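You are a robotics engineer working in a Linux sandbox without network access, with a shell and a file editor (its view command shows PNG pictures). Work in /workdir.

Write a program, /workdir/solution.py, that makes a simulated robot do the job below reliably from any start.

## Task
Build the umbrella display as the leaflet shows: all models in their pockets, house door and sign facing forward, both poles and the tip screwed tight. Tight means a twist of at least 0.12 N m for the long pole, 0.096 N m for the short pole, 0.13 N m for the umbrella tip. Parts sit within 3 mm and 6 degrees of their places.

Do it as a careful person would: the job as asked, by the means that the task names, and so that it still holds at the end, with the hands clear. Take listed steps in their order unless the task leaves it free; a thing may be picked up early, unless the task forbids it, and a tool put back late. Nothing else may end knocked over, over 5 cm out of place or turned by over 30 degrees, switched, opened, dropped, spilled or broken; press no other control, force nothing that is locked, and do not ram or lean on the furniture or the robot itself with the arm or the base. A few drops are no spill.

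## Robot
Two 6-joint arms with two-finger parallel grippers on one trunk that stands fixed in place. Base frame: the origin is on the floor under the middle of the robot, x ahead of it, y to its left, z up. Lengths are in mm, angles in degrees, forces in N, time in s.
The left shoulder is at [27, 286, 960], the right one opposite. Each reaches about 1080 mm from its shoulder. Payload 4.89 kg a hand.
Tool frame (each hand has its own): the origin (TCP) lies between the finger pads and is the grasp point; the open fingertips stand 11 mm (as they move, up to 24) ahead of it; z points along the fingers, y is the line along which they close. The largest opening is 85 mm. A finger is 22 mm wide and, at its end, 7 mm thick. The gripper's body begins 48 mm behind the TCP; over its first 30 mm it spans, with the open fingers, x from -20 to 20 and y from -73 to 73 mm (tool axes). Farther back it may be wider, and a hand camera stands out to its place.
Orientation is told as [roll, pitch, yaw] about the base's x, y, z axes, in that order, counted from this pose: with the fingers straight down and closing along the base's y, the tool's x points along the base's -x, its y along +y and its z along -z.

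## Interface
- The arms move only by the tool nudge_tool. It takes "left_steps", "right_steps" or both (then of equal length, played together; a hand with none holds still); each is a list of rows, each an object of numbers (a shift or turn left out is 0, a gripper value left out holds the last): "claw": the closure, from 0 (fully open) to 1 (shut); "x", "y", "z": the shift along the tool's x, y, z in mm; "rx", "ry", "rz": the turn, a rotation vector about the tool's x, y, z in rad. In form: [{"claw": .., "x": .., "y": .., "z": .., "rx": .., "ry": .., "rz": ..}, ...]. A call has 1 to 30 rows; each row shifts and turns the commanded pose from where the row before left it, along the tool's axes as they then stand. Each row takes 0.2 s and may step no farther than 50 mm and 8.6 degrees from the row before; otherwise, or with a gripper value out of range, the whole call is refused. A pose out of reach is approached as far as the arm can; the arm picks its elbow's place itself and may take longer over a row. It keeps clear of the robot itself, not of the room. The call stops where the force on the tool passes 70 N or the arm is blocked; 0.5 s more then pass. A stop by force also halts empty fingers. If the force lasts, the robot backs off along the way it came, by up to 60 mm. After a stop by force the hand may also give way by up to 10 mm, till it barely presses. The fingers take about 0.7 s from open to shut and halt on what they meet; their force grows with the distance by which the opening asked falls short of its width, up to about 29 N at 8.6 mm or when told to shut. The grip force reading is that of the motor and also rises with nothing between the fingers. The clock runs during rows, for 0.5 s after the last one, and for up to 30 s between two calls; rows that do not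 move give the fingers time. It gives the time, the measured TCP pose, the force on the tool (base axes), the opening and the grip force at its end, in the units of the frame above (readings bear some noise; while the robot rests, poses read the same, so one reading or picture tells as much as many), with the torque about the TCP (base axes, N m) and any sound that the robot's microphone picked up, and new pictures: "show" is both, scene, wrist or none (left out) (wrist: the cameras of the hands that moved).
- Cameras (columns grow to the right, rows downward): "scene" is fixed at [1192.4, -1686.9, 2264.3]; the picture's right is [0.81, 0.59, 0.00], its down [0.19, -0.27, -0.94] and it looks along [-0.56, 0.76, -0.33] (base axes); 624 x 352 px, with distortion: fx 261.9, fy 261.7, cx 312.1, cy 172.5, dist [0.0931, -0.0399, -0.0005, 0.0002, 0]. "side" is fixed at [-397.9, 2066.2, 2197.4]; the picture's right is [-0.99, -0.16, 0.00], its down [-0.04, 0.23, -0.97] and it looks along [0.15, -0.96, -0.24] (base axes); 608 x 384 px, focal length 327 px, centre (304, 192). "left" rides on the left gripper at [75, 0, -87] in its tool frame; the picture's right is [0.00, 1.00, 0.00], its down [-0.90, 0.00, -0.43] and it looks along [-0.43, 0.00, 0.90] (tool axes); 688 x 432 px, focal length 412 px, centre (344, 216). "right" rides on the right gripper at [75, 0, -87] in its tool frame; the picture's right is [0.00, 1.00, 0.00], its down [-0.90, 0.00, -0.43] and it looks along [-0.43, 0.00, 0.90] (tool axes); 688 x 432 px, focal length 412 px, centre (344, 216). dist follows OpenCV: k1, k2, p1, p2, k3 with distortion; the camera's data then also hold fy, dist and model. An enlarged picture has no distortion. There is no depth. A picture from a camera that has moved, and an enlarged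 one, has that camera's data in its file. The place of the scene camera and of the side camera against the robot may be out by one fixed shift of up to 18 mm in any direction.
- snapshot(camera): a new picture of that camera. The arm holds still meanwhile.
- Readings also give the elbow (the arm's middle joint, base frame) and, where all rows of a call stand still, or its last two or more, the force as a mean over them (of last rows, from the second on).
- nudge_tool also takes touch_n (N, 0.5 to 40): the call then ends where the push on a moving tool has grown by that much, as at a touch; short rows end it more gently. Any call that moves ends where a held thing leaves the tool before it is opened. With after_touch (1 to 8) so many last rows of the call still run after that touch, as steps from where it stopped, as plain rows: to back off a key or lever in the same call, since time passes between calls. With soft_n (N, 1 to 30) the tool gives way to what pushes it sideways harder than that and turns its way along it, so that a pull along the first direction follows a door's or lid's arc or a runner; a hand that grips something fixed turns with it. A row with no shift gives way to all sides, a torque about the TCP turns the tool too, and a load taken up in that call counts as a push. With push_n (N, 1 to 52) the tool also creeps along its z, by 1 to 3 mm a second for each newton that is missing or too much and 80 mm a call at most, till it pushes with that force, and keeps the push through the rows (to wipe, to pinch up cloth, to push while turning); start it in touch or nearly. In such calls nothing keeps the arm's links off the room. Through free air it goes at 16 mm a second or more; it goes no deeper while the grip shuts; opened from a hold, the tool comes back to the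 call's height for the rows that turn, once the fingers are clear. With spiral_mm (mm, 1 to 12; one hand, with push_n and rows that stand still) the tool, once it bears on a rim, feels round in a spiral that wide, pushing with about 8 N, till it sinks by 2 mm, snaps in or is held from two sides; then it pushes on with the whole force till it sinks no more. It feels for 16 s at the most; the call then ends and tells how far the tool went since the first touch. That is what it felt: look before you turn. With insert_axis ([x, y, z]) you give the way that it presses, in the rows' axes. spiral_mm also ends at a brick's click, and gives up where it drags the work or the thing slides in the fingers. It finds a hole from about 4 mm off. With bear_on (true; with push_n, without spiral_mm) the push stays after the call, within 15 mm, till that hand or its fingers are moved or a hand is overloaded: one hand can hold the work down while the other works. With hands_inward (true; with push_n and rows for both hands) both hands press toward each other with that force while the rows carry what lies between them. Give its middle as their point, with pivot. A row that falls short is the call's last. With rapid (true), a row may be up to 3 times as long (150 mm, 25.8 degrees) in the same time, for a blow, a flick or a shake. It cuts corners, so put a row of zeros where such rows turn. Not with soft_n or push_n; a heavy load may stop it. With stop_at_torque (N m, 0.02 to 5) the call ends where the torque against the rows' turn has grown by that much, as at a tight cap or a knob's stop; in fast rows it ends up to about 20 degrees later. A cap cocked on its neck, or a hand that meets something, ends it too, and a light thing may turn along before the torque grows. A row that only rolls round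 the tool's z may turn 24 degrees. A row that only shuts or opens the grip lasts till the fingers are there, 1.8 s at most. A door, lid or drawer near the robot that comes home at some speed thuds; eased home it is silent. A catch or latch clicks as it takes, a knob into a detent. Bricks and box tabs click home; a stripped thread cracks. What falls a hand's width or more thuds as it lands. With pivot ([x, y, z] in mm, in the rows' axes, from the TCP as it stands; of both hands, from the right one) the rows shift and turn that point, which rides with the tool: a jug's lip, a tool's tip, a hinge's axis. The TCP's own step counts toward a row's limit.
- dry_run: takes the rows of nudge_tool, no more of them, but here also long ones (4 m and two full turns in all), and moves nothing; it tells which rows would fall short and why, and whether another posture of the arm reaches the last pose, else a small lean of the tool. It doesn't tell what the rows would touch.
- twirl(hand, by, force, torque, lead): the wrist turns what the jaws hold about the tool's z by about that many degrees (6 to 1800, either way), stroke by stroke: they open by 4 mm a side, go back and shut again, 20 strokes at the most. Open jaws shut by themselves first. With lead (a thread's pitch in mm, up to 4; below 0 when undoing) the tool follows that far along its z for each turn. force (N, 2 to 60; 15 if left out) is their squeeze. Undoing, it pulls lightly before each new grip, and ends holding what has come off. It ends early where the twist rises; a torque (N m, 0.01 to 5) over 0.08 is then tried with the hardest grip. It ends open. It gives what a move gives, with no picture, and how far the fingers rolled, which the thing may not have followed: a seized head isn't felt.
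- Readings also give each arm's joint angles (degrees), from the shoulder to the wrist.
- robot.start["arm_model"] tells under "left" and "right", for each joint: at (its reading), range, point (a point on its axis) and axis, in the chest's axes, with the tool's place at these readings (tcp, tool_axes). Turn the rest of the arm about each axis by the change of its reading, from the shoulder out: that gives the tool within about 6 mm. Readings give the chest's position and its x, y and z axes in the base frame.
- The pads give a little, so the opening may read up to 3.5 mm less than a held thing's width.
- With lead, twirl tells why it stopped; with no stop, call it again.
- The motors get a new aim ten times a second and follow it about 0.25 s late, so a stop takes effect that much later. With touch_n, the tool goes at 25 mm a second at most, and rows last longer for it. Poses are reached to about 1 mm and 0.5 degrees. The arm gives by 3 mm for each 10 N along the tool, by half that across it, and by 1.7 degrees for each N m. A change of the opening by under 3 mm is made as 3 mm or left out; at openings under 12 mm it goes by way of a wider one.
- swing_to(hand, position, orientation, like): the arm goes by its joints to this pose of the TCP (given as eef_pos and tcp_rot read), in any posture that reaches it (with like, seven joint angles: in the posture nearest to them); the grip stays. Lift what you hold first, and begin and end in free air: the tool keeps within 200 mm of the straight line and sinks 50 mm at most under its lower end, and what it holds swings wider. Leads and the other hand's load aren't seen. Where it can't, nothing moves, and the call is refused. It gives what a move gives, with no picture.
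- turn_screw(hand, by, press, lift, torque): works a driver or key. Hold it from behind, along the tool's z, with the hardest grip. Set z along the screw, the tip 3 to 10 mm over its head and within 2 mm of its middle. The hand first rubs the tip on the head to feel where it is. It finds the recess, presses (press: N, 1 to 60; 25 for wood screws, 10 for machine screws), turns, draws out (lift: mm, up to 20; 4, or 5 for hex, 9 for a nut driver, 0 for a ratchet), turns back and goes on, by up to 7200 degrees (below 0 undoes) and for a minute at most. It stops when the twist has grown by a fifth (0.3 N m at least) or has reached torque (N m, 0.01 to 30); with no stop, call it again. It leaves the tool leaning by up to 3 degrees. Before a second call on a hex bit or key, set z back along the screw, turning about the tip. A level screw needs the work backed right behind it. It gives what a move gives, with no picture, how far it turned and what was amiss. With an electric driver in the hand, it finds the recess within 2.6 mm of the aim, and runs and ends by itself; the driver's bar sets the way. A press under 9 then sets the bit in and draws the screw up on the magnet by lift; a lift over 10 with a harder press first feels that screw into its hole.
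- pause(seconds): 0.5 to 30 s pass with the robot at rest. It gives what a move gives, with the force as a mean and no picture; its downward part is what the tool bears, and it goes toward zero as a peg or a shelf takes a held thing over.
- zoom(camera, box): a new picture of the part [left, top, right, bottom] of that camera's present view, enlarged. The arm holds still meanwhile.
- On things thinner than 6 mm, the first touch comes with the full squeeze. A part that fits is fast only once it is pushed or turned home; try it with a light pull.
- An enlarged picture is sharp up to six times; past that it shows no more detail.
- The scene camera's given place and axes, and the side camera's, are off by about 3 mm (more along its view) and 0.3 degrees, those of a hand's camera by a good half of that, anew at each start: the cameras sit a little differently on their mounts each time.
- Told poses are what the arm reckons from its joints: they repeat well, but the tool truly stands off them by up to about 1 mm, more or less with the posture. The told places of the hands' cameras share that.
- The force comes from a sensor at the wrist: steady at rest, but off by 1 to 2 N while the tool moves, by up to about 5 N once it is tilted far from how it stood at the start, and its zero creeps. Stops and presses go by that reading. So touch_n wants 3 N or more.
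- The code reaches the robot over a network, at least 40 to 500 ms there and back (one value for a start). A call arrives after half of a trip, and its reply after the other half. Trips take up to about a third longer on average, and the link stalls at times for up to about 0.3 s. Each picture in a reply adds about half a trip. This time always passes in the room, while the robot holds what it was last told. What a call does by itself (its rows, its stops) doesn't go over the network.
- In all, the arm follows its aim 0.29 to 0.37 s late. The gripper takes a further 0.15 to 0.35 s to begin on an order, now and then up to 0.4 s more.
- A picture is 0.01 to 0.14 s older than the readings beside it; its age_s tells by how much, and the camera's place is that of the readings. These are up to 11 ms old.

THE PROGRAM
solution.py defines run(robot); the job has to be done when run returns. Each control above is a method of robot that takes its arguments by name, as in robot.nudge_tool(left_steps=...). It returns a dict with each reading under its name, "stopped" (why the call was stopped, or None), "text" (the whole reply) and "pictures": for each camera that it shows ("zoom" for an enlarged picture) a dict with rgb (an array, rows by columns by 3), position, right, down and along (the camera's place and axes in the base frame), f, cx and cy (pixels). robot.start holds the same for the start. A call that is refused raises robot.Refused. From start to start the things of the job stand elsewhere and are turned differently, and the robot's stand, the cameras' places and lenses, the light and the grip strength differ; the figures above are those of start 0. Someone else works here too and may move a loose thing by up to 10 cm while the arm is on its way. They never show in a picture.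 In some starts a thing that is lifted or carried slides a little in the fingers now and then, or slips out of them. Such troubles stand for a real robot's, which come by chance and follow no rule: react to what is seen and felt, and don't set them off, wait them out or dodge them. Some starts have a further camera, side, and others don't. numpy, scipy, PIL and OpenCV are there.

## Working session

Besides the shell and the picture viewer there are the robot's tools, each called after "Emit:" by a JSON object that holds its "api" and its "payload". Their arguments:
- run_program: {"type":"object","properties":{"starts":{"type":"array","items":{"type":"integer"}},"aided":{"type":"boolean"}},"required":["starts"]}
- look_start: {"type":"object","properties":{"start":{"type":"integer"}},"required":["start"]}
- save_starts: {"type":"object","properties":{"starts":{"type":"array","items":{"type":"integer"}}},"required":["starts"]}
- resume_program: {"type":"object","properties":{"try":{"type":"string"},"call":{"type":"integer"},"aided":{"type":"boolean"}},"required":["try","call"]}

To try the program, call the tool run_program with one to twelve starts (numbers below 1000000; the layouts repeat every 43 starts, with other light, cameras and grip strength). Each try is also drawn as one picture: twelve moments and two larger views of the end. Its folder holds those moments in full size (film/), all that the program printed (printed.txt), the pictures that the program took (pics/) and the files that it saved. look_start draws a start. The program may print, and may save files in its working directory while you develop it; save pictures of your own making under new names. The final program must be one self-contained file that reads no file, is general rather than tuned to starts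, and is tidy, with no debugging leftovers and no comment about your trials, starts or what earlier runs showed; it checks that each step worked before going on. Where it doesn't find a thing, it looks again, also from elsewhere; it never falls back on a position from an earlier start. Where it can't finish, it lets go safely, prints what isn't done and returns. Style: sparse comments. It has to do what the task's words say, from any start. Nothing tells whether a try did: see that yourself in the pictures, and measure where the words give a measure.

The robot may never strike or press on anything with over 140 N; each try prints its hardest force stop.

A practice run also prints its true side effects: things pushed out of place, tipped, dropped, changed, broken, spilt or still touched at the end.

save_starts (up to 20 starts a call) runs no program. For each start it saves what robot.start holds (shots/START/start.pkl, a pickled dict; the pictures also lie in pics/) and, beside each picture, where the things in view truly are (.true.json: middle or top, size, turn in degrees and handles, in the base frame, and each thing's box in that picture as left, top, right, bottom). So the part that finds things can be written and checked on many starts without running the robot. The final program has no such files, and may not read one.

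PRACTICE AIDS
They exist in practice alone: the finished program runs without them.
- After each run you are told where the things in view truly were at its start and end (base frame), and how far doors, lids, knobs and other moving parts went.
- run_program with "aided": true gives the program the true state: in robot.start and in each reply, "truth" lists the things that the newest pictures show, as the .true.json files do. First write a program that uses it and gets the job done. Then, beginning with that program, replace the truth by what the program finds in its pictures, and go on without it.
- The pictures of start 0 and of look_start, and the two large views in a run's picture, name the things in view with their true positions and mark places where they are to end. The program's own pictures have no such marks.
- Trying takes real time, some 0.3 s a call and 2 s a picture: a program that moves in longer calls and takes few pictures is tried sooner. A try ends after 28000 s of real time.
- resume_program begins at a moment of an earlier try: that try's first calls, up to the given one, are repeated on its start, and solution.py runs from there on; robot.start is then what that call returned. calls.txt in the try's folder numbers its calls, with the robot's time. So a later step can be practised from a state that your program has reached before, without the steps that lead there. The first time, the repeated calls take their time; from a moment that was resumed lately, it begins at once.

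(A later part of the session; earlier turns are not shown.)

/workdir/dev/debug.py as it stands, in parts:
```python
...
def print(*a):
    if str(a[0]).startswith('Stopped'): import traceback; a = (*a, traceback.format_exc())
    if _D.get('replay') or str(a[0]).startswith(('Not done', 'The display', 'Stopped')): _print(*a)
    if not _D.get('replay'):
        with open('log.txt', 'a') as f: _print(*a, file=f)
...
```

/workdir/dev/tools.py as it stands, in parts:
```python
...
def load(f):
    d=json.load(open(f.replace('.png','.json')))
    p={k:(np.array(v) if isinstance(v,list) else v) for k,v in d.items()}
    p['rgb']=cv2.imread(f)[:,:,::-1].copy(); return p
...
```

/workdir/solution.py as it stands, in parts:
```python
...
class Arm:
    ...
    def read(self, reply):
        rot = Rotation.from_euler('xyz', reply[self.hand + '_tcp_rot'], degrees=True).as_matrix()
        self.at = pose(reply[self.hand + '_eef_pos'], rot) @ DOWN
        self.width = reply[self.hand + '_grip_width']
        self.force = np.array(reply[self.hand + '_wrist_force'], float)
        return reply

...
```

```bash
cd /workdir; sed -n 330,465p src/f_job.py
```

```text
            move = fitted([pole], (0.5, 0.5, 0.1), (1.2, 0.8, 0.6))
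        return shift(*move[:2, 3])

    # ---- handling

    def seats(self, part):
        """The poses in which the part may be let go on the base; a thread holds it above its seat."""
        seat = self.base.pose @ part.seat @ shift(z=THREAD_RUN if part.torque else 0)
        return [seat @ turn('z', yaw + part.lead) for yaw in range(0, 360, part.period or 10)]

    def offset(self, part, T):
        """How far T is beside and above the part's seat, how far it leans and how far it is turned."""
        E = inv(self.base.pose @ part.seat) @ T
        spin = (heading(E) + part.period / 2) % part.period - part.period / 2 if part.period else 0
        return norm(E[:2, 3]), E[2, 3], math.degrees(math.acos(min(E[2, 2], 1))), abs(spin)

    def is_home(self, part):
        beside, above, lean, spin = self.offset(part, part.pose)
        return beside < 2.3 and -3 < above < 2 and lean < 4 and spin < 5.5

    def is_on_thread(self, part):
        beside, above, lean, _ = self.offset(part, part.pose)
        return part.torque and beside < 2.5 and -2 < above < THREAD_RUN + 2.2 and lean < 12

    def is_shaded(self, part):
        return part.pose is not None and self.offset(part, part.pose)[0] < SHADE

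    def stopovers(self, part, rests, count):
        """Poses on free table, handy for both arms."""
        free = np.zeros(MAP_SIZE, np.uint8)
        cv2.fillConvexPoly(free, self.table_top, 1)
        room = cv2.distanceTransform((self.room(part).heights[1] <= TABLE).astype(np.uint8), cv2.DIST_L2, 5)
        reach = norm(part.model.corners - part.model.centre).max()
        x, y = np.mgrid[:MAP_SIZE[0], :MAP_SIZE[1]] + MAP_ORIGIN[:, None, None]
        from_stud = norm(np.dstack([x, y]) - apply(self.base.pose, (0, STUD_Y, 0))[:2])
        cost = np.hypot(x - 520, y - 60) / 8 + np.maximum(reach + 55 - room, 0)
        cost += 3 * np.maximum(SHADE + 25 - from_stud, 0)
        cost[(cv2.distanceTransform(free, cv2.DIST_L2, 5) < 0.6 * reach + 5) | (room < reach + 6)] = np.inf
        goals = []
        for _ in range(count):
            cell = np.unravel_index(cost.argmin(), cost.shape)
            if np.isfinite(cost[cell]):
                for rest, yaw in product(rests, range(0, 360, 30)):
                    middle = apply(rest, part.model.centre)
                    goals.append(shift(x[cell], y[cell], TABLE) @ turn('z', yaw) @ shift(-middle[0], -middle[1]) @ rest)
                cost[np.hypot(x - x[cell], y - y[cell]) < 70] = np.inf
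        return goals

    def plan_stopover(self, part):
        """A move to where the part can be taken better: upright if possible, else one turn nearer to that."""
        room, upright = self.room(part), self.stopovers(part, part.rests[:1] + part.rocks, 2)
        plan = part.name != 'tip' and plan_move(self.arms, room, part, part.pose, upright)
        goals = self.stopovers(part, part.rests[1:], 1)
        while not plan and goals:
            plan = plan_move(self.arms, room, part, part.pose, goals)
            if plan is None:
                break
            if not any(plan_move(self.arms, room, part, plan.goal, onward) for onward in (self.seats(part), upright)):
                goals, plan = [G for G in goals if G is not plan.goal], None
        return plan

    def choose(self, part):
        """The next move for the part, if there is one, and whether it leads straight to its place."""
        plan = plan_move(self.arms, self.room(part), part, part.pose, self.seats(part))
        if plan and plan.cost < (6 if part.rocks else 12):
            return plan, True
        detour = self.plan_stopover(part)
        if plan and not (detour and detour.cost + 3 <= plan.cost):
            return plan, True
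        return detour, False

    def transfer(self, part, plan, direct):
        part.tight = False
        if plan is None or self.misses >= 3:
            self.misses = 0
            self.drag(part)
        elif direct and not plan.arm.calibrated:
            self.calibrate(plan.arm)
        else:
            self.misses += 1
            self.take(part, plan)
            self.misses = 0
            if direct:
                self.insert(plan.arm, part)
            else:
                self.set_down(plan.arm, [plan.goal])

    def drag(self, part):
        """Draws a part that the fingers can't get round away from its neighbours."""
        arm, T, move = plan_drag(self.arms, self.room(part), part)
        arm.grip(0)
        self.go(arm, shift(z=HOVER) @ T)
        if not arm.toward(shift(z=6) @ T, 4, touch_n=5) and self.lower(arm, 12):
            arm.line(move @ arm.aim, 2, push_n=5, insert_axis=arm.downward())
            arm.resync()
        self.rise(arm)

    def follow_up(self, part, pick, views):
        """The pick pose put right by new views of the part."""
        score, T = refine(part, part.pose, views, self.scene(part), (3, 3, 0.4, 0.5, 0.5, 4))
        if score < 0.3 or gap(T, part.pose) > 6:
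            raise Trouble('the %s has moved' % part.name)
        move = T @ inv(part.pose)
        centre = apply(part.pose, part.model.centre)
        part.pose = T
        return pose(apply(move, centre)) @ turn('z', heading(move)) @ pose(-centre) @ pick

    def take(self, part, plan):
        arm, pick, part.pose = plan.arm, plan.pick, plan.lying
        ideal = inv(pick) @ part.pose
        top = apply(part.pose, part.model.corners)[:, 2].max()
        height = max(top + 8 - (pick @ shift(z=fingertip(plan.grip.width)))[2, 3], 30)
        arm.grip(plan.opening)
        self.go(arm, shift(z=min(height, HOVER)) @ pick)
        pick = self.follow_up(part, pick, [self.look(arm, part)])
        arm.toward(shift(z=arm.at[2, 3] - pick[2, 3]) @ pick, 5)
        if arm.toward(pick, 4, touch_n=6):
            if arm.at[2, 3] - pick[2, 3] > 2:
                raise Trouble('the fingers met something on the way to the %s' % part.name)
            pick = shift(z=arm.at[2, 3] + 1 - pick[2, 3]) @ pick
        view = self.look(arm, part)
        better = self.follow_up(part, pick, [view])
        arm.settle(shift(*(better - pick)[:2, 3]) @ pick)
        arm.grip(0)
        if not -4.5 < arm.width - plan.grip.width < 3:
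            arm.grip(plan.opening)
            raise Trouble('the fingers did not shut on the %s as they should' % part.name)
        slip = untwist(inv(arm.at) @ levelled(part, part.pose) @ inv(ideal)) * (1, 0, 1, 0, 1, 0)
        arm.load, arm.hold, arm.grip_width, part.pose = part, twist(slip) @ ideal, arm.width, None
        arm.lay, arm.hold_view = pose(rot=plan.lying[:3, :3]), self.snap(arm)
        arm.hold = self.fit_hold(arm, arm.hold_view, np.eye(4), (1, 0.8, 0.12, 0.2, 0.3, 1), (2.5, 1.5, 0.8, 0.6))[1]
        self.rise(arm, 30)

    def lower(self, arm, depth, force=4, step=1.2):
        """Lowers the hand by that much or to a touch; returns whether it touched."""
        return arm.line(shift(z=-depth) @ arm.aim, step, touch_n=force)
```

```bash
cd /workdir; cat src/d_arm.py; ls runs | tail -20; for r in runs/032*; do echo $r; grep -n 'twirl\|SQUARE\|REVIEW\|TURN\|GRIPPED' $r/log.txt | cut -c1-260; done
```

```text
# ---------------------------------------------------------------- arms

UPPER_ARM, FOREARM, SIDE_STEP, WRIST_LINK, HAND_LENGTH = 425.0, 392.2, 133.5, 100.0, 242.0
FELL_SHORT = 'the arm fell short'


class Arm:
    def __init__(self, robot, hand):
        self.robot, self.hand = robot, hand
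        self.side = 1 if hand == 'left' else -1
        self.root = np.add(robot.start['chest position'], robot.start['arm_model'][hand]['point'][0])
        self.read(robot.start)
        self.aim = self.at.copy()
        self.lens_fix = np.eye(4)
        self.table_colour, self.calibrated = None, False
        self.load = self.hold = self.hold_view = self.lay = None
        self.grip_width = 0

    def read(self, reply):
        rot = Rotation.from_euler('xyz', reply[self.hand + '_tcp_rot'], degrees=True).as_matrix()
        self.at = pose(reply[self.hand + '_eef_pos'], rot) @ DOWN
        self.width = reply[self.hand + '_grip_width']
        self.force = np.array(reply[self.hand + '_wrist_force'], float)
        return reply

    def joints(self, T, roll_limit=2.9):
        """Azimuth, shoulder, elbow, wrist pitch, wrist lean and roll for a tool pose; None out of reach."""
        z = T[:3, 2]
        w = T[:3, 3] - HAND_LENGTH * z - self.root
        radius = math.hypot(w[0], w[1])
        if radius < 230:
            return None
        azimuth = math.atan2(w[1], w[0]) + self.side * math.asin(SIDE_STEP / radius)
        out = np.array([math.cos(azimuth), math.sin(azimuth), 0])
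        lean = math.asin(np.clip(z[1] * out[0] - z[0] * out[1], -1, 1))
        pitch = math.atan2(-z @ out, -z[2])
        link = out * math.cos(pitch) - UP * math.sin(pitch)
        w = w - WRIST_LINK * link
        far, high = w @ out, w[2]
        c = (far ** 2 + high ** 2 - UPPER_ARM ** 2 - FOREARM ** 2) / (2 * UPPER_ARM * FOREARM)
        if not -0.8 < c < 0.95 or abs(lean) > 1.1 or not -1.75 < pitch < 1.1:
            return None
        elbow = math.acos(c)
        shoulder = math.atan2(far, high) - math.atan2(FOREARM * math.sin(elbow), UPPER_ARM + FOREARM * c)
        roll = math.atan2(-T[:3, 1] @ link, -T[:3, 0] @ link)
        return np.array([azimuth, shoulder, elbow, pitch, lean, roll]) if abs(roll) < roll_limit else None

    def chain(self, q):
        """Frames at the elbow, the two wrist joints and the TCP."""
        azimuth, shoulder, elbow, pitch, lean, roll = np.degrees(q)
        A = pose(self.root) @ turn('z', azimuth) @ turn('y', shoulder) @ shift(z=UPPER_ARM) @ turn('y', elbow)
        B = A @ shift(0, -self.side * SIDE_STEP, FOREARM) @ turn('y', pitch - shoulder - elbow)
        C = B @ shift(WRIST_LINK) @ turn('x', lean) @ turn('z', roll) @ DOWN
        return A, B, C, C @ shift(z=HAND_LENGTH)

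    def links(self, q):
        """Points along the middle of the forearm and the wrist."""
        A, B, C, _ = self.chain(q)
        forearm = apply(A, [(0, 0, FOREARM * k) for k in (0.5, 0.75, 1)])
        return np.vstack([forearm, B[:3, 3], apply(C, [(0, 0, 0), (0, 0, 45)])])

    def arc(self, A, B, step):
        """Poses on the way from A to B by the joints, which never winds the wrist past its stop."""
        qa, qb = self.joints(A, 4), self.joints(B, 4)
        if qa is None or qb is None:
            return None
        probe = [self.chain(qa + (qb - qa) * i / 6)[3] for i in range(7)]
        n = max(1, *(math.ceil(6.3 * max(gap(a, b) / step, angle(a, b) / 7.5)) for a, b in zip(probe, probe[1:])))
        return [self.chain(qa + (qb - qa) * i / n)[3] for i in range(1, n)] + [B]

    def nudge(self, rows, **options):
        return self.read(self.robot.nudge_tool(**{self.hand + '_steps': rows}, **options))

    def resync(self):
        """Takes up the commanded pose again after a move that ended elsewhere."""
        self.aim = pose(self.at[:3, 3], (self.aim if angle(self.at, self.aim) < 0.8 else self.at)[:3, :3])

    def follow(self, way, rest=1, **options):
        """Runs through the poses; returns why it was stopped, or None."""
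        poses = []
        for T in way:
            poses += between(poses[-1] if poses else self.aim, T, 48, 8.4)
        poses += [poses[-1]] * rest
        for i in range(0, len(poses), 30):
            rows, start = [], self.aim
            for T in poses[i:i + 30]:
                rows.append(dict(zip(('x', 'y', 'z', 'rx', 'ry', 'rz'), map(float, untwist(inv(self.aim) @ T)))))
                self.aim = T
            stopped = self.nudge(rows, **options)['stopped']
            if gap(self.at, self.aim) > 5 + gap(start, self.aim) / 60 or angle(self.at, self.aim) > 2.5:
                stopped = stopped or FELL_SHORT
            if stopped or gap(self.at, self.aim) > 2 and gap(start, self.aim) > 20:
                self.resync()
            if stopped:
                return stopped
        return None

    def line(self, T, step=25, **options):
        return self.follow(between(self.aim, T, step), **options)

    def toward(self, T, step=25, **options):
        """Moves by what still parts the measured pose from T."""
        return self.line(T @ inv(self.at) @ self.aim, step, **options)

    def settle(self, T, point=(0, 0, 0)):
        """Brings a point that rides with the tool as near to its place under T as the arm's coarse steps allow."""
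        for tolerance in (0.3, 0.3, 0.4, 0.5, 0.6, 0.7):
            miss, turned = apply(T, point) - apply(self.at, point), angle(self.at, T) > 0.55
            if norm(miss[:2]) < tolerance and abs(miss[2]) < 0.7 and not turned:
                return
            gain = 1 if norm(miss) > 2 else 0.7
            stopped = self.toward(T, 5) if turned else self.line(pose(miss * gain) @ self.aim, 5)
            if stopped:
                raise Trouble(stopped)

    def downward(self):
        return [float(v) for v in -self.at[2, :3]]

    def press(self, force, spiral):
        """Pushes straight down, feeling round for the way in."""
        self.nudge([{}] * 3, push_n=force, spiral_mm=spiral, insert_axis=self.downward())
        self.resync()

    def grip(self, width):
        self.nudge([{'claw': float(np.clip(1 - width / 85, 0, 1))}])
030_start108
030_start109
030_start98
030_start99
031_start110
031_start111
031_start112
031_start113
031_start114
031_start115
031_start116
031_start117
031_start129
031_start130
031_start131
031_start132
032_start112
032_start117
032_start62
032_start63
runs/032_start112
77:[267]     twirl {'hand': 'left', 'by': 1020, 'force': 15, 'torque': 0.22, 'lead': 1.25}  [('fingers rolled', 1020.0)] [740.1, 5.5, 844.2]
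78:[268]     twirl {'hand': 'left', 'by': 1020, 'force': 15, 'torque': 0.22, 'lead': 1.25} TIGHT [('fingers rolled', 436.0)] [739.4, 5.6, 843.3]
92:[322]     twirl {'hand': 'left', 'by': 1020, 'force': 15, 'torque': 0.21, 'lead': 1.25}  [('fingers rolled', 1020.0)] [740.4, 5.7, 898.5]
93:[323]     twirl {'hand': 'left', 'by': 1020, 'force': 15, 'torque': 0.21, 'lead': 1.25} TIGHT [('fingers rolled', 410.0)] [740.5, 5.6, 897.3]
97:[336] REVIEW [('y base', -90.0), ('g pole', -172.0), ('t pole', -103.0), ('canopy', -9.0), ('la tip', -134.0)]
148:[472]     twirl {'hand': 'left', 'by': 1020, 'force': 15, 'torque': 0.18, 'lead': 1.25}  [('fingers rolled', 1020.0)] [739.8, 5.1, 936.1]
149:[473]     twirl {'hand': 'left', 'by': 1020, 'force': 15, 'torque': 0.18, 'lead': 1.25} TIGHT [('fingers rolled', 410.0)] [740.1, 5.7, 935.4]
153:[495]   GRIPPED 25.5 92.40000000000002 [0.8 1.6 0.4]
155:[496]   TURN stopped in row 3 (left hand): the torque grew by the amount asked; the commanded pose is now the measured one [0.05, 0.04, 0.07] [-0.5, 0.0, -87.4]
156:[498] SQUARE True est spin -4.3 [('y base', -90.0), ('g pole', -175.0), ('t pole', -103.0), ('canopy', -94.0), ('la tip', 24.0)]
157:[505] REVIEW [('y base', -90.0), ('g pole', -175.0), ('t pole', -103.0), ('canopy', -94.0), ('la tip', 24.0)]
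runs/032_start117
74:[252]     twirl {'hand': 'left', 'by': 1020, 'force': 15, 'torque': 0.22, 'lead': 1.25}  [('fingers rolled', 1020.0)] [739.8, 156.3, 845.0]
75:[253]     twirl {'hand': 'left', 'by': 1020, 'force': 15, 'torque': 0.22, 'lead': 1.25} TIGHT [('fingers rolled', 442.0)] [739.8, 155.8, 844.5]
89:[299]     twirl {'hand': 'left', 'by': 1020, 'force': 15, 'torque': 0.21, 'lead': 1.25}  [('fingers rolled', 1020.0)] [739.5, 155.7, 899.1]
90:[300]     twirl {'hand': 'left', 'by': 1020, 'force': 15, 'torque': 0.21, 'lead': 1.25} TIGHT [('fingers rolled', 412.0)] [739.5, 155.9, 897.8]
94:[314] REVIEW [('y base', -90.0), ('g pole', -126.0), ('t pole', -128.0), ('canopy', -143.0), ('la tip', -163.0)]
140:[426]     twirl {'hand': 'left', 'by': 1020, 'force': 15, 'torque': 0.18, 'lead': 1.25}  [('fingers rolled', 1020.0)] [740.0, 156.2, 938.2]
141:[427]     twirl {'hand': 'left', 'by': 1020, 'force': 15, 'torque': 0.18, 'lead': 1.25} TIGHT [('fingers rolled', 442.0)] [740.0, 155.5, 938.3]
145:[440] SQUARE True est spin -1.1 [('y base', -90.0), ('g pole', -128.0), ('t pole', -130.0), ('canopy', 89.0), ('la tip', 152.0)]
146:[446] REVIEW [('y base', -90.0), ('g pole', -128.0), ('t pole', -130.0), ('canopy', 89.0), ('la tip', 152.0)]
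runs/032_start62
70:[231]     twirl {'hand': 'left', 'by': 1020, 'force': 15, 'torque': 0.22, 'lead': 1.25}  [('fingers rolled', 1020.0)] [632.9, 11.2, 841.8]
71:[232]     twirl {'hand': 'left', 'by': 1020, 'force': 15, 'torque': 0.22, 'lead': 1.25} TIGHT [('fingers rolled', 419.0)] [633.0, 11.0, 840.8]
85:[281]     twirl {'hand': 'left', 'by': 1020, 'force': 15, 'torque': 0.21, 'lead': 1.25}  [('fingers rolled', 1020.0)] [632.9, 10.9, 898.0]
86:[282]     twirl {'hand': 'left', 'by': 1020, 'force': 15, 'torque': 0.21, 'lead': 1.25} TIGHT [('fingers rolled', 419.0)] [633.1, 11.0, 897.2]
90:[296] REVIEW [('y base', -135.0), ('g pole', 161.0), ('t pole', 165.0), ('canopy', 15.0), ('la tip', 142.0)]
141:[450]     twirl {'hand': 'left', 'by': 1020, 'force': 15, 'torque': 0.18, 'lead': 1.25}  [('fingers rolled', 1020.0)] [633.3, 11.0, 938.2]
142:[451]     twirl {'hand': 'left', 'by': 1020, 'force': 15, 'torque': 0.18, 'lead': 1.25} TIGHT [('fingers rolled', 413.0)] [633.5, 11.3, 936.4]
146:[464] SQUARE True est spin -1.8 [('y base', -135.0), ('g pole', 161.0), ('t pole', 161.0), ('canopy', 43.0), ('la tip', 170.0)]
147:[470] REVIEW [('y base', -135.0), ('g pole', 161.0), ('t pole', 161.0), ('canopy', 43.0), ('la tip', 170.0)]
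runs/032_start63
75:[252]     twirl {'hand': 'left', 'by': 1020, 'force': 15, 'torque': 0.22, 'lead': 1.25}  [('fingers rolled', 1020.0)] [790.0, 155.7, 844.6]
76:[253]     twirl {'hand': 'left', 'by': 1020, 'force': 15, 'torque': 0.22, 'lead': 1.25} TIGHT [('fingers rolled', 440.0)] [790.8, 155.7, 843.1]
90:[308]     twirl {'hand': 'left', 'by': 1020, 'force': 15, 'torque': 0.21, 'lead': 1.25}  [('fingers rolled', 1020.0)] [790.7, 156.0, 898.7]
91:[309]     twirl {'hand': 'left', 'by': 1020, 'force': 15, 'torque': 0.21, 'lead': 1.25} TIGHT [('fingers rolled', 415.0)] [790.7, 155.8, 898.0]
95:[323] REVIEW [('y base', -90.0), ('g pole', 178.0), ('t pole', -99.0), ('canopy', -90.0), ('la tip', -15.0)]
154:[506]     twirl {'hand': 'left', 'by': 1020, 'force': 15, 'torque': 0.18, 'lead': 1.25}  [('fingers rolled', 1020.0)] [791.1, 155.9, 938.2]
155:[507]     twirl {'hand': 'left', 'by': 1020, 'force': 15, 'torque': 0.18, 'lead': 1.25} TIGHT [('fingers rolled', 414.0)] [791.3, 155.6, 937.3]
159:[520] SQUARE True est spin -0.4 [('y base', -90.0), ('g pole', 175.0), ('t pole', -102.0), ('canopy', -90.0), ('la tip', 124.0)]
160:[526] REVIEW [('y base', -90.0), ('g pole', 175.0), ('t pole', -102.0), ('canopy', -90.0), ('la tip', 124.0)]
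```

```bash
cd /workdir; python - <<'E'
import pickle
f=open('runs/032_start112/replies.pkl','rb'); i=0
while True:
    try: k,kw,o=pickle.load(f)
    except EOFError: break
    if k=='twirl': print(i,kw,o['clock']); print(o['text'][:900]); print()
    i+=1
E
sed -n 468,478p runs/032_start112/calls.txt | cut -c1-160
```

```text
267 {'hand': 'left', 'by': 1020, 'force': 15, 'torque': 0.22, 'lead': 1.25} 720.3
clock: 720.3
left_eef_pos: [740.1, 5.5, 844.2]
left_tcp_rot: [0.0, 0.9, -139.7]
left_wrist_force: [-0.3, -0.2, -0.5]
left_mean force: [-0.25, 0.05, -0.5]
left_wrist_torque: [0.05, -0.04, 0.02]
left_grip_width: 24.4
left_grip_force: 0.0
left_joint angles: [21.9, 49.3, 0.0, 63.4, 113.2, 90.8, -117.8]
left_elbow: [356.0, 292.9, 1237.0]
right_eef_pos: [400.4, -619.4, 1101.7]
right_tcp_rot: [-0.3, -0.2, -24.7]
right_wrist_force: [0.3, 0.6, 0.4]
right_mean force: [0.39, 0.47, 0.71]
right_wrist_torque: [-0.09, 0.04, 0.03]
right_grip_width: 22.6
right_grip_force: 0.1
right_joint angles: [-50.0, -16.5, 0.0, 110.1, 93.8, 90.2, -25.3]
right_elbow: [-12.2, -322.9, 1367.2]
chest position: [-0.3, -0.2, 959.7]
chest axes: [[1.0, 0.0, 0.0], [0.0, 1.0, 0.0], [0.0, 0.0, 1.0]]
fingers rolled: 1020.0
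strokes: 7

268 {'hand': 'left', 'by': 1020, 'force': 15, 'torque': 0.22, 'lead': 1.25} 767.2
clock: 767.2
left_eef_pos: [739.4, 5.6, 843.3]
left_tcp_rot: [0.2, -0.8, 14.5]
left_wrist_force: [0.0, 0.2, -0.4]
left_mean force: [0.06, 0.36, -0.51]
left_wrist_torque: [-0.01, -0.01, 0.02]
left_grip_width: 24.4
left_grip_force: 0.1
left_joint angles: [21.9, 49.2, 0.0, 63.7, 113.5, 90.7, 36.4]
left_elbow: [356.1, 294.0, 1238.0]
right_eef_pos: [400.4, -619.4, 1101.7]
right_tcp_rot: [-0.3, -0.2, -24.7]
right_wrist_force: [0.5, 0.8, 0.5]
right_mean force: [0.41, 0.5, 0.66]
right_wrist_torque: [-0.11, 0.06, 0.03]
right_grip_width: 22.6
right_grip_force: 0.0
right_joint angles: [-50.0, -16.5, 0.0, 110.1, 93.8, 90.2, -25.3]
right_elbow: [-12.2, -322.9, 1367.2]
chest position: [-0.3, -0.2, 959.7]
chest axes: [[1.0, 0.0, 0.0], [0.0, 1.0, 0.0], [0.0, 0.0, 1.0]]
fingers rolled: 436.0
strokes: 5
stopped: the twist at the wrist rose to the torque asked for

322 {'hand': 'left', 'by': 1020, 'force': 15, 'torque': 0.21, 'lead': 1.25} 935.3
clock: 935.3
left_eef_pos: [740.4, 5.7, 898.5]
left_tcp_rot: [-0.9, -0.6, -139.2]
left_wrist_force: [0.0, 0.4, -0.5]
left_mean force: [0.1, 0.22, -0.54]
left_wrist_torque: [-0.02, -0.01, 0.0]
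left_grip_width: 24.4
left_grip_force: 0.1
left_joint angles: [21.6, 47.3, 0.0, 58.4, 104.7, 89.9, -117.6]
left_elbow: [348.1, 298.0, 1247.9]
right_eef_pos: [400.3, -619.3, 1102.0]
right_tcp_rot: [-0.3, -0.2, -24.7]
right_wrist_force: [0.5, 0.0, 1.1]
right_mean force: [0.44, 0.28, 0.89]
right_wrist_torque: [-0.01, 0.07, 0.01]
right_grip_width: 22.6
right_grip_force: 0.1
right_joint angles: [-50.0, -16.6, 0.0, 110.1, 93.8, 90.2, -25.3]
right_elbow: [-12.2, -322.9, 1367.2]
chest position: [-0.3, -0.2, 959.7]
chest axes: [[1.0, 0.0, 0.0], [0.0, 1.0, 0.0], [0.0, 0.0, 1.0]]
fingers rolled: 1020.0
strokes: 7

323 {'hand': 'left', 'by': 1020, 'force': 15, 'torque': 0.21, 'lead': 1.25} 989.3
clock: 989.3
left_eef_pos: [740.5, 5.6, 897.3]
left_tcp_rot: [-0.3, 1.3, -30.4]
left_wrist_force: [0.2, -0.3, -0.4]
left_mean force: [0.24, -0.17, -0.61]
left_wrist_torque: [0.1, 0.0, 0.0]
left_grip_width: 24.4
left_grip_force: 0.1
left_joint angles: [21.6, 47.5, 0.0, 58.1, 104.3, 89.9, -8.7]
left_elbow: [349.1, 298.1, 1246.9]
right_eef_pos: [400.3, -619.2, 1102.0]
right_tcp_rot: [-0.3, -0.2, -24.7]
right_wrist_force: [0.5, 0.6, 1.0]
right_mean force: [0.35, 0.37, 0.95]
right_wrist_torque: [-0.08, 0.06, 0.02]
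right_grip_width: 22.6
right_grip_force: 0.0
right_joint angles: [-50.0, -16.6, 0.0, 110.1, 93.8, 90.2, -25.3]
right_elbow: [-12.2, -322.9, 1367.2]
chest position: [-0.3, -0.2, 959.7]
chest axes: [[1.0, 0.0, 0.0], [0.0, 1.0, 0.0], [0.0, 0.0, 1.0]]
fingers rolled: 410.0
strokes: 6
stopped: the twist at the wrist rose to the torque asked for

472 {'hand': 'left', 'by': 1020, 'force': 15, 'torque': 0.18, 'lead': 1.25} 1366.7
clock: 1366.7
left_eef_pos: [739.8, 5.1, 936.1]
left_tcp_rot: [-0.8, -0.3, -139.5]
left_wrist_force: [0.0, 0.2, -0.2]
left_mean force: [0.01, 0.24, -0.26]
left_wrist_torque: [0.02, 0.01, 0.03]
left_grip_width: 25.9
left_grip_force: 0.1
left_joint angles: [21.7, 45.8, 0.0, 55.5, 100.4, 90.1, -117.8]
left_elbow: [340.0, 301.0, 1256.0]
right_eef_pos: [400.7, -620.6, 1099.9]
right_tcp_rot: [-0.5, -0.4, -24.4]
right_wrist_force: [0.4, 0.4, 0.4]
right_mean force: [0.41, 0.37, 0.61]
right_wrist_torque: [-0.09, 0.07, 0.01]
right_grip_width: 14.1
right_grip_force: 0.1
right_joint angles: [-50.2, -16.6, 0.0, 110.5, 94.4, 90.2, -25.8]
right_elbow: [-11.7, -321.9, 1366.8]
chest position: [-0.3, -0.2, 959.7]
chest axes: [[1.0, 0.0, 0.0], [0.0, 1.0, 0.0], [0.0, 0.0, 1.0]]
fingers rolled: 1020.0
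strokes: 7

473 {'hand': 'left', 'by': 1020, 'force': 15, 'torque': 0.18, 'lead': 1.25} 1413.9
clock: 1413.9
left_eef_pos: [740.1, 5.7, 935.4]
left_tcp_rot: [-0.3, 1.2, -44.3]
left_wrist_force: [0.3, 0.0, 0.1]
left_mean force: [0.3, 0.14, 0.22]
left_wrist_torque: [0.04, 0.04, 0.04]
left_grip_width: 25.9
left_grip_force: 0.0
left_joint angles: [21.7, 46.0, 0.0, 55.2, 99.9, 90.2, -22.6]
left_elbow: [341.0, 300.0, 1255.2]
right_eef_pos: [400.7, -620.6, 1099.9]
right_tcp_rot: [-0.5, -0.4, -24.4]
right_wrist_force: [0.4, 0.1, 0.6]
right_mean force: [0.36, 0.27, 0.65]
right_wrist_torque: [-0.04, 0.06, 0.01]
right_grip_width: 14.1
right_grip_force: 0.3
right_joint angles: [-50.2, -16.6, 0.0, 110.5, 94.4, 90.2, -25.8]
right_elbow: [-11.7, -321.9, 1366.8]
chest position: [-0.3, -0.2, 959.7]
chest axes: [[1.0, 0.0, 0.0], [0.0, 1.0, 0.0], [0.0, 0.0, 1.0]]
fingers rolled: 410.0
strokes: 5
stopped: the twist at the wrist rose to the torque asked for

468 1297.8 s nudge_tool
469 1299.0 s nudge_tool
470 1300.3 s nudge_tool
471 1301.9 s nudge_tool
472 1366.7 s twirl
473 1413.9 s twirl
474 1415.3 s nudge_tool
475 1417.3 s nudge_tool
476 1420.2 s nudge_tool
477 1422.0 s nudge_tool
478 1422.2 s snapshot
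```

```bash
cd /workdir; cat > dev/e_tip.py <<'E'
import random
NAMES = ('long pole', 'short pole', 'umbrella canopy', 'umbrella tip')
def run(robot):
    def yaws():
        t = {}
        for cam in ('scene', 'left'):
            t.update({x['name']: x['yaw'] for x in robot.snapshot(camera=cam)['truth']})
        return [t.get(n) for n in NAMES]
    def tw(**k):
        r = robot.twirl(hand='left', lead=1.25, **k)
        print(k, r['fingers rolled'], r['strokes'], (r['stopped'] or '')[:110], yaws())
        return r
    print(yaws())
    tw(by=1020, force=15, torque=0.06)
    for i in range(3):
        tw(by=6, force=60, torque=0.16)
    tw(by=90, force=15, torque=0.14)
    tw(by=90, force=15, torque=0.16)
    tw(by=90, force=15, torque=0.18)
    tw(by=90, force=15, torque=0.18)
    tw(by=90, force=15, torque=0.22)
E
cp dev/e_tip.py solution.py
```

```text
(no output)
```

Emit:
{"api": "resume_program", "payload": {"try": "032_start112", "call": 472, "aided": true}}

```text
start 112: the program ran to its end; ended at 1521 s after 29 calls; force stops 0; side effects: none; picture: runs/033_start112/film.png
truly, at the start (base frame, mm): display house middle [694.0, -158.0, 763.0], turned -151.0 degrees; display boat middle [596.0, -142.0, 755.0], turned -117.0 degrees; display car middle [673.0, -279.0, 755.0], turned -162.0 degrees; display sign middle [580.0, 215.0, 760.0], turned 72.0 degrees; foot ring middle [600.0, -214.0, 745.0], turned 41.0 degrees; umbrella canopy middle [851.0, 268.0, 768.0], turned -9.0 degrees; long pole middle [773.0, -271.0, 789.0], turned -87.0 degrees; short pole middle [770.0, -219.0, 788.0], turned -87.0 degrees; umbrella tip middle [725.0, -229.0, 749.0], turned -133.0 degrees; display base middle [720.0, 5.0, 759.0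], turned -90.0 degrees; pole board middle [770.0, -219.0, 753.0], turned -87.0 degrees
truly, at the end (base frame, mm): display house middle [751.0, 60.0, 777.0], turned -90.0 degrees; display boat middle [754.0, -46.0, 769.0], turned -90.0 degrees; display car middle [693.0, 5.0, 769.0], turned -90.0 degrees; display sign middle [650.0, 6.0, 774.0], turned -90.0 degrees; umbrella canopy middle [740.0, 6.0, 880.0], turned -93.0 degrees; umbrella tip middle [740.0, 6.0, 923.0], turned 27.0 degrees; display base middle [720.0, 5.0, 759.0], turned -90.0 degrees; leaflet middle [962.0, -85.0, 873.0], turned -81.0 degrees; pole board middle [770.0, -219.0, 753.0], turned -87.0 degrees
[-172.0, -103.0, -88.0, 108.0]
{'by': 1020, 'force': 15, 'torque': 0.06} 410.0 5 the twist at the wrist rose to the torque asked for [-172.0, -94.0, -79.0, 47.0]
{'by': 6, 'force': 60, 'torque': 0.16} 0.0 2 the twist at the wrist rose to the torque asked for [-172.0, -100.0, -85.0, 42.0]
{'by': 6, 'force': 60, 'torque': 0.16} 0.0 2 the twist at the wrist rose to the torque asked for [-172.0, -102.0, -87.0, 39.0]
{'by': 6, 'force': 60, 'torque': 0.16} 0.0 2 the twist at the wrist rose to the torque asked for [-171.0, -104.0, -88.0, 38.0]
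{'by': 90, 'force': 15, 'torque': 0.14} 1.0 2 the twist at the wrist rose to the torque asked for [-171.0, -104.0, -89.0, 36.0]
{'by': 90, 'force': 15, 'torque': 0.16} 1.0 2 the twist at the wrist rose to the torque asked for [-173.0, -106.0, -90.0, 33.0]
{'by': 90, 'force': 15, 'torque': 0.18} 0.0 2 the twist at the wrist rose to the torque asked for [-174.0, -107.0, -92.0, 29.0]
{'by': 90, 'force': 15, 'torque': 0.18} 0.0 2 the twist at the wrist rose to the torque asked for [-174.0, -108.0, -93.0, 27.0]
{'by': 90, 'force': 15, 'torque': 0.22} 0.0 2 the twist at the wrist rose to the torque asked for [-175.0, -109.0, -93.0, 27.0]
```

```bash
cd /workdir; cat > dev/e_tip.py <<'E'
import math
NAMES = ('long pole', 'short pole', 'umbrella canopy', 'umbrella tip')
def run(robot):
    def yaws():
        t = {}
        for cam in ('scene',):
            t.update({x['name']: x['yaw'] for x in robot.snapshot(camera=cam)['truth']})
        if len([n for n in NAMES if n in t]) < 4:
            t.update({x['name']: x['yaw'] for x in robot.snapshot(camera='left')['truth']})
        return [t.get(n) for n in NAMES]
    def tw(**k):
        r = robot.twirl(hand='left', lead=1.25, **k)
        print(k, r['fingers rolled'], r['strokes'], (r['stopped'] or '')[:110], yaws())
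        return r
    r = tw(by=385, force=15, torque=0.06)
    print(r['left_joint angles'], r['left_tcp_rot'])
    robot.nudge_tool(left_steps=[{'claw': 1.0}])
    for i in range(28):
        r = robot.nudge_tool(left_steps=[{'rz': math.radians(2.5)}, {}, {}, {}])
        print(i, r['left_tcp_rot'][2], r['left_wrist_torque'][2], yaws() if i % 2 else '')
    for i in range(8):
        r = robot.nudge_tool(left_steps=[{'rz': -math.radians(2)}, {}, {}, {}])
        print(i, r['left_tcp_rot'][2], r['left_wrist_torque'][2], yaws() if i % 2 else '')
E
cp dev/e_tip.py solution.py
```

```text
(no output)
```

Emit:
{"api": "resume_program", "payload": {"try": "032_start112", "call": 472, "aided": true}}

```text
start 112: the program ran to its end; ended at 1466 s after 76 calls; force stops 0; side effects: ud tip is still touched; picture: runs/034_start112/film.png
truly, at the start (base frame, mm): display house middle [694.0, -158.0, 763.0], turned -151.0 degrees; display boat middle [596.0, -142.0, 755.0], turned -117.0 degrees; display car middle [673.0, -279.0, 755.0], turned -162.0 degrees; display sign middle [580.0, 215.0, 760.0], turned 72.0 degrees; foot ring middle [600.0, -214.0, 745.0], turned 41.0 degrees; umbrella canopy middle [851.0, 268.0, 768.0], turned -9.0 degrees; long pole middle [773.0, -271.0, 789.0], turned -87.0 degrees; short pole middle [770.0, -219.0, 788.0], turned -87.0 degrees; umbrella tip middle [725.0, -229.0, 749.0], turned -133.0 degrees; display base middle [720.0, 5.0, 759.0], turned -90.0 degrees; pole board middle [770.0, -219.0, 753.0], turned -87.0 degrees
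truly, at the end (base frame, mm): display house middle [753.0, 48.0, 778.0], turned -93.0 degrees; display boat middle [749.0, -58.0, 770.0], turned -94.0 degrees; display car middle [692.0, -2.0, 770.0], turned -93.0 degrees; display sign middle [649.0, 1.0, 774.0], turned -93.0 degrees; umbrella canopy middle [738.0, -5.0, 880.0], turned -88.0 degrees; umbrella tip middle [737.0, -5.0, 924.0], turned 65.0 degrees; display base middle [718.0, -4.0, 760.0], turned -93.0 degrees; leaflet middle [962.0, -85.0, 873.0], turned -81.0 degrees; pole board middle [770.0, -219.0, 753.0], turned -87.0 degrees
{'by': 385, 'force': 15, 'torque': 0.06} 385.0 3  [None, None, -88.0, 84.0]
[21.8, 45.9, 0.0, 55.3, 100.3, 90.4, -142.5] [-0.9, -0.5, -164.3]
0 -166.9 0.04 
1 -169.6 0.03 [None, None, -88.0, 78.0]
2 -171.7 0.03 
3 -174.4 0.02 [None, None, -88.0, 73.0]
4 -177.0 0.03 
5 -179.2 0.04 [None, None, -88.0, 69.0]
6 178.2 0.04 
7 175.7 0.04 [None, None, -88.0, 64.0]
8 173.1 0.04 
9 170.6 0.04 [None, None, -88.0, 58.0]
10 168.1 0.07 
11 165.6 0.07 [None, None, -88.0, 53.0]
12 163.1 0.1 
13 163.1 0.08 [None, None, -88.0, 51.0]
14 162.8 0.09 
15 162.6 0.03 [None, None, -89.0, 51.0]
16 162.7 0.04 
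17 162.2 -0.02 [None, None, -89.0, 50.0]
18 162.3 0.01 
19 162.3 0.0 [None, None, -89.0, 50.0]
20 162.0 -0.01 
21 162.0 -0.02 [None, None, -89.0, 50.0]
22 162.0 -0.03 
23 161.8 -0.03 [None, None, -90.0, 50.0]
24 161.8 -0.03 
25 161.4 0.01 [None, None, -90.0, 49.0]
26 161.3 -0.04 
27 161.4 -0.02 [None, None, -90.0, 49.0]
0 163.0 -0.06 
1 165.1 -0.04 [None, None, -89.0, 53.0]
2 167.2 -0.02 
3 169.3 -0.01 [None, None, -88.0, 57.0]
4 171.1 0.01 
5 173.2 0.0 [None, None, -88.0, 61.0]
6 174.9 0.01 
7 177.1 0.03 [None, None, -88.0, 65.0]
```

```bash
cd /workdir; python - <<'E'
s=open('dev/e_tip.py').read()
s=s.replace("    robot.nudge_tool(left_steps=[{'claw': 1.0}])\n","    robot.nudge_tool(left_steps=[{'rz': -math.radians(8)}] * 14 + [{}] * 2)\n    robot.nudge_tool(left_steps=[{'claw': 1.0}])\n    robot.nudge_tool(left_steps=[{'rz': math.radians(5)}] * 3 + [{}] * 2)\n")
s=s.replace("range(28)","range(22)").replace("yaws() if i % 2 else ''","yaws()")
open('dev/e_tip.py','w').write(s)
E
cp dev/e_tip.py solution.py
```

```text
(no output)
```

Emit:
{"api": "resume_program", "payload": {"try": "032_start112", "call": 472, "aided": true}}

```text
start 112: the program ran to its end; ended at 1467 s after 96 calls; force stops 0; side effects: ud tip is still touched; picture: runs/035_start112/film.png
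truly, at the start (base frame, mm): display house middle [694.0, -158.0, 763.0], turned -151.0 degrees; display boat middle [596.0, -142.0, 755.0], turned -117.0 degrees; display car middle [673.0, -279.0, 755.0], turned -162.0 degrees; display sign middle [580.0, 215.0, 760.0], turned 72.0 degrees; foot ring middle [600.0, -214.0, 745.0], turned 41.0 degrees; umbrella canopy middle [851.0, 268.0, 768.0], turned -9.0 degrees; long pole middle [773.0, -271.0, 789.0], turned -87.0 degrees; short pole middle [770.0, -219.0, 788.0], turned -87.0 degrees; umbrella tip middle [725.0, -229.0, 749.0], turned -133.0 degrees; display base middle [720.0, 5.0, 759.0], turned -90.0 degrees; pole board middle [770.0, -219.0, 753.0], turned -87.0 degrees
truly, at the end (base frame, mm): display house middle [751.0, 60.0, 777.0], turned -90.0 degrees; display boat middle [754.0, -46.0, 769.0], turned -90.0 degrees; display car middle [693.0, 5.0, 769.0], turned -90.0 degrees; display sign middle [651.0, 6.0, 774.0], turned -90.0 degrees; umbrella canopy middle [740.0, 6.0, 880.0], turned -82.0 degrees; umbrella tip middle [740.0, 5.0, 923.0], turned 50.0 degrees; display base middle [720.0, 5.0, 759.0], turned -90.0 degrees; leaflet middle [962.0, -85.0, 873.0], turned -81.0 degrees; pole board middle [770.0, -219.0, 753.0], turned -87.0 degrees
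{'by': 385, 'force': 15, 'torque': 0.06} 385.0 3  [None, None, -88.0, 84.0]
[21.8, 45.9, 0.0, 55.3, 100.3, 90.4, -142.5] [-0.9, -0.5, -164.3]
0 -70.0 0.04 [None, None, -88.0, 66.0]
1 -72.5 0.01 [None, None, -88.0, 64.0]
2 -74.6 0.03 [None, None, -88.0, 61.0]
3 -77.2 0.04 [None, None, -88.0, 59.0]
4 -79.7 0.07 [None, None, -88.0, 56.0]
5 -82.2 0.06 [None, None, -88.0, 54.0]
6 -84.8 0.1 [None, None, -88.0, 52.0]
7 -87.3 0.1 [None, None, -89.0, 49.0]
8 -89.7 0.12 [None, None, -89.0, 47.0]
9 -92.2 0.11 [None, None, -89.0, 46.0]
10 -94.7 0.1 [None, None, -90.0, 46.0]
11 -97.1 0.08 [None, None, -90.0, 45.0]
12 -99.9 0.08 [None, None, -90.0, 45.0]
13 -102.4 0.07 [None, None, -90.0, 45.0]
14 -104.8 0.08 [None, None, -90.0, 45.0]
15 -107.2 0.07 [None, None, -90.0, 45.0]
16 -109.8 0.09 [None, None, -90.0, 45.0]
17 -112.4 0.11 [None, None, -90.0, 45.0]
18 -114.8 0.13 [None, None, -92.0, 43.0]
19 -117.2 0.13 [None, None, -94.0, 41.0]
20 -119.6 0.13 [None, None, -95.0, 39.0]
21 -122.0 0.15 [None, None, -95.0, 37.0]
0 -120.7 -0.04 [None, None, -95.0, 38.0]
1 -118.7 -0.05 [None, None, -93.0, 39.0]
2 -116.7 -0.04 [None, None, -91.0, 41.0]
3 -114.6 -0.05 [None, None, -89.0, 43.0]
4 -112.6 -0.06 [None, None, -88.0, 45.0]
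5 -110.7 -0.04 [None, None, -86.0, 47.0]
6 -108.7 -0.04 [None, None, -84.0, 49.0]
7 -106.7 -0.04 [None, None, -82.0, 50.0]
```

```bash
cd /workdir; cat > dev/e_pole.py <<'E'
import math
import numpy as np
NAMES = ('long pole', 'short pole')
def run(robot):
    def yaws():
        t = {}
        for cam in ('left', 'scene'):
            t.update({x['name']: x['yaw'] for x in robot.snapshot(camera=cam)['truth']})
            if all(n in t for n in NAMES): break
        return [t.get(n) for n in NAMES]
    def tw(**k):
        r = robot.twirl(hand='left', lead=1.25, **k)
        print(k, r['fingers rolled'], r['strokes'], (r['stopped'] or '')[:110], yaws())
        return r
    def still(n=3):
        return np.mean([robot.nudge_tool(left_steps=[{}])['left_wrist_torque'][2] for _ in range(n)]).round(3)
    def centre(r, to):
        d = r['left_joint angles'][6] - to
        n = max(1, math.ceil(abs(d) / 20))
        r = robot.nudge_tool(left_steps=[{'rz': math.radians(d / n)}] * n + [{}] * 2)
        print('roll', r['left_joint angles'][6], 'open', still(5))
    def steps(n, d):
        out = []
        for i in range(n):
            r = robot.nudge_tool(left_steps=[{'rz': math.radians(d)}, {}])
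            out.append('%.0f:%.2f/%.2f %s' % (r['left_tcp_rot'][2], r['left_wrist_torque'][2], still(2), '%.0f,%.0f' % tuple(y or 999 for y in yaws())))
        print(' | '.join(out))
    print(yaws())
    r = tw(by=370, force=15, torque=0.06)
    centre(r, 20)
    robot.nudge_tool(left_steps=[{'claw': 1.0}])
    steps(16, 3)
    robot.nudge_tool(left_steps=[{'claw': 0.7}])
    print('open', still(5))
    r = tw(by=200, force=15, torque=0.21)
    centre(r, -30)
    robot.nudge_tool(left_steps=[{'claw': 1.0}])
    steps(14, -3)
    robot.nudge_tool(left_steps=[{'claw': 0.7}])
    print('open', still(5))
E
cp dev/e_pole.py solution.py
```

```text
(no output)
```

Emit:
{"api": "resume_program", "payload": {"try": "032_start112", "call": 322, "aided": true}}

```text
start 112: the program ran to its end; ended at 1117 s after 151 calls; force stops 0; side effects: none; picture: runs/036_start112/film.png
truly, at the start (base frame, mm): display house middle [694.0, -158.0, 763.0], turned -151.0 degrees; display boat middle [596.0, -142.0, 755.0], turned -117.0 degrees; display car middle [673.0, -279.0, 755.0], turned -162.0 degrees; display sign middle [580.0, 215.0, 760.0], turned 72.0 degrees; foot ring middle [600.0, -214.0, 745.0], turned 41.0 degrees; umbrella canopy middle [851.0, 268.0, 768.0], turned -9.0 degrees; long pole middle [773.0, -271.0, 789.0], turned -87.0 degrees; short pole middle [770.0, -219.0, 788.0], turned -87.0 degrees; umbrella tip middle [725.0, -229.0, 749.0], turned -133.0 degrees; display base middle [720.0, 5.0, 759.0], turned -90.0 degrees; pole board middle [770.0, -219.0, 753.0], turned -87.0 degrees
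truly, at the end (base frame, mm): display house middle [751.0, 60.0, 777.0], turned -89.0 degrees; display boat middle [754.0, -46.0, 769.0], turned -90.0 degrees; display car middle [694.0, 6.0, 769.0], turned -90.0 degrees; display sign middle [651.0, 6.0, 774.0], turned -90.0 degrees; foot ring middle [740.0, 6.0, 765.0], turned 72.0 degrees; umbrella canopy middle [851.0, 268.0, 768.0], turned -9.0 degrees; long pole middle [740.0, 6.0, 809.0], turned -170.0 degrees; short pole middle [740.0, 6.0, 879.0], turned -64.0 degrees; display base middle [720.0, 6.0, 759.0], turned -90.0 degrees; leaflet middle [962.0, -85.0, 873.0], turned -81.0 degrees; pole board middle [770.0, -219.0, 753.0], turned -87.0 degrees
[-172.0, -45.0]
{'by': 370, 'force': 15, 'torque': 0.06} 370.0 3  [-172.0, -55.0]
roll 19.9 open 0.016
-5:0.03/0.03 -172,-58 | -8:0.02/0.01 -172,-61 | -11:0.04/0.03 -172,-64 | -14:0.03/0.04 -172,-67 | -17:0.04/0.03 -172,-70 | -20:0.04/0.04 -172,-73 | -23:0.03/0.02 -172,-76 | -26:0.03/0.03 -172,-79 | -29:0.05/0.04 -172,-82 | -31:0.08/0.07 -172,-84 | -35:0.09/0.07 -172,-88 | -37:0.12/0.10 -172,-90 | -40:0.14/0.06 -172,-93 | -44:0.17/0.13 -173,-96 | -46:0.17/0.13 -173,-99 | -50:0.19/0.14 -173,-102
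open 0.028
{'by': 200, 'force': 15, 'torque': 0.21} 0.0 2 the twist at the wrist rose to the torque asked for [-173.0, -105.0]
roll -30.3 open 0.02
-49:-0.13/-0.04 -173,-102 | -46:-0.11/-0.01 -172,-99 | -43:-0.08/-0.01 -172,-96 | -40:-0.10/-0.03 -171,-93 | -37:-0.08/-0.01 -171,-91 | -34:-0.07/-0.03 -171,-88 | -31:-0.05/-0.01 -171,-84 | -28:-0.05/-0.03 -170,-81 | -25:-0.03/-0.01 -170,-79 | -22:-0.01/0.01 -170,-76 | -19:-0.01/-0.01 -170,-73 | -16:0.01/0.01 -170,-70 | -13:0.01/0.01 -170,-67 | -10:0.00/0.01 -170,-64
open 0.01
```

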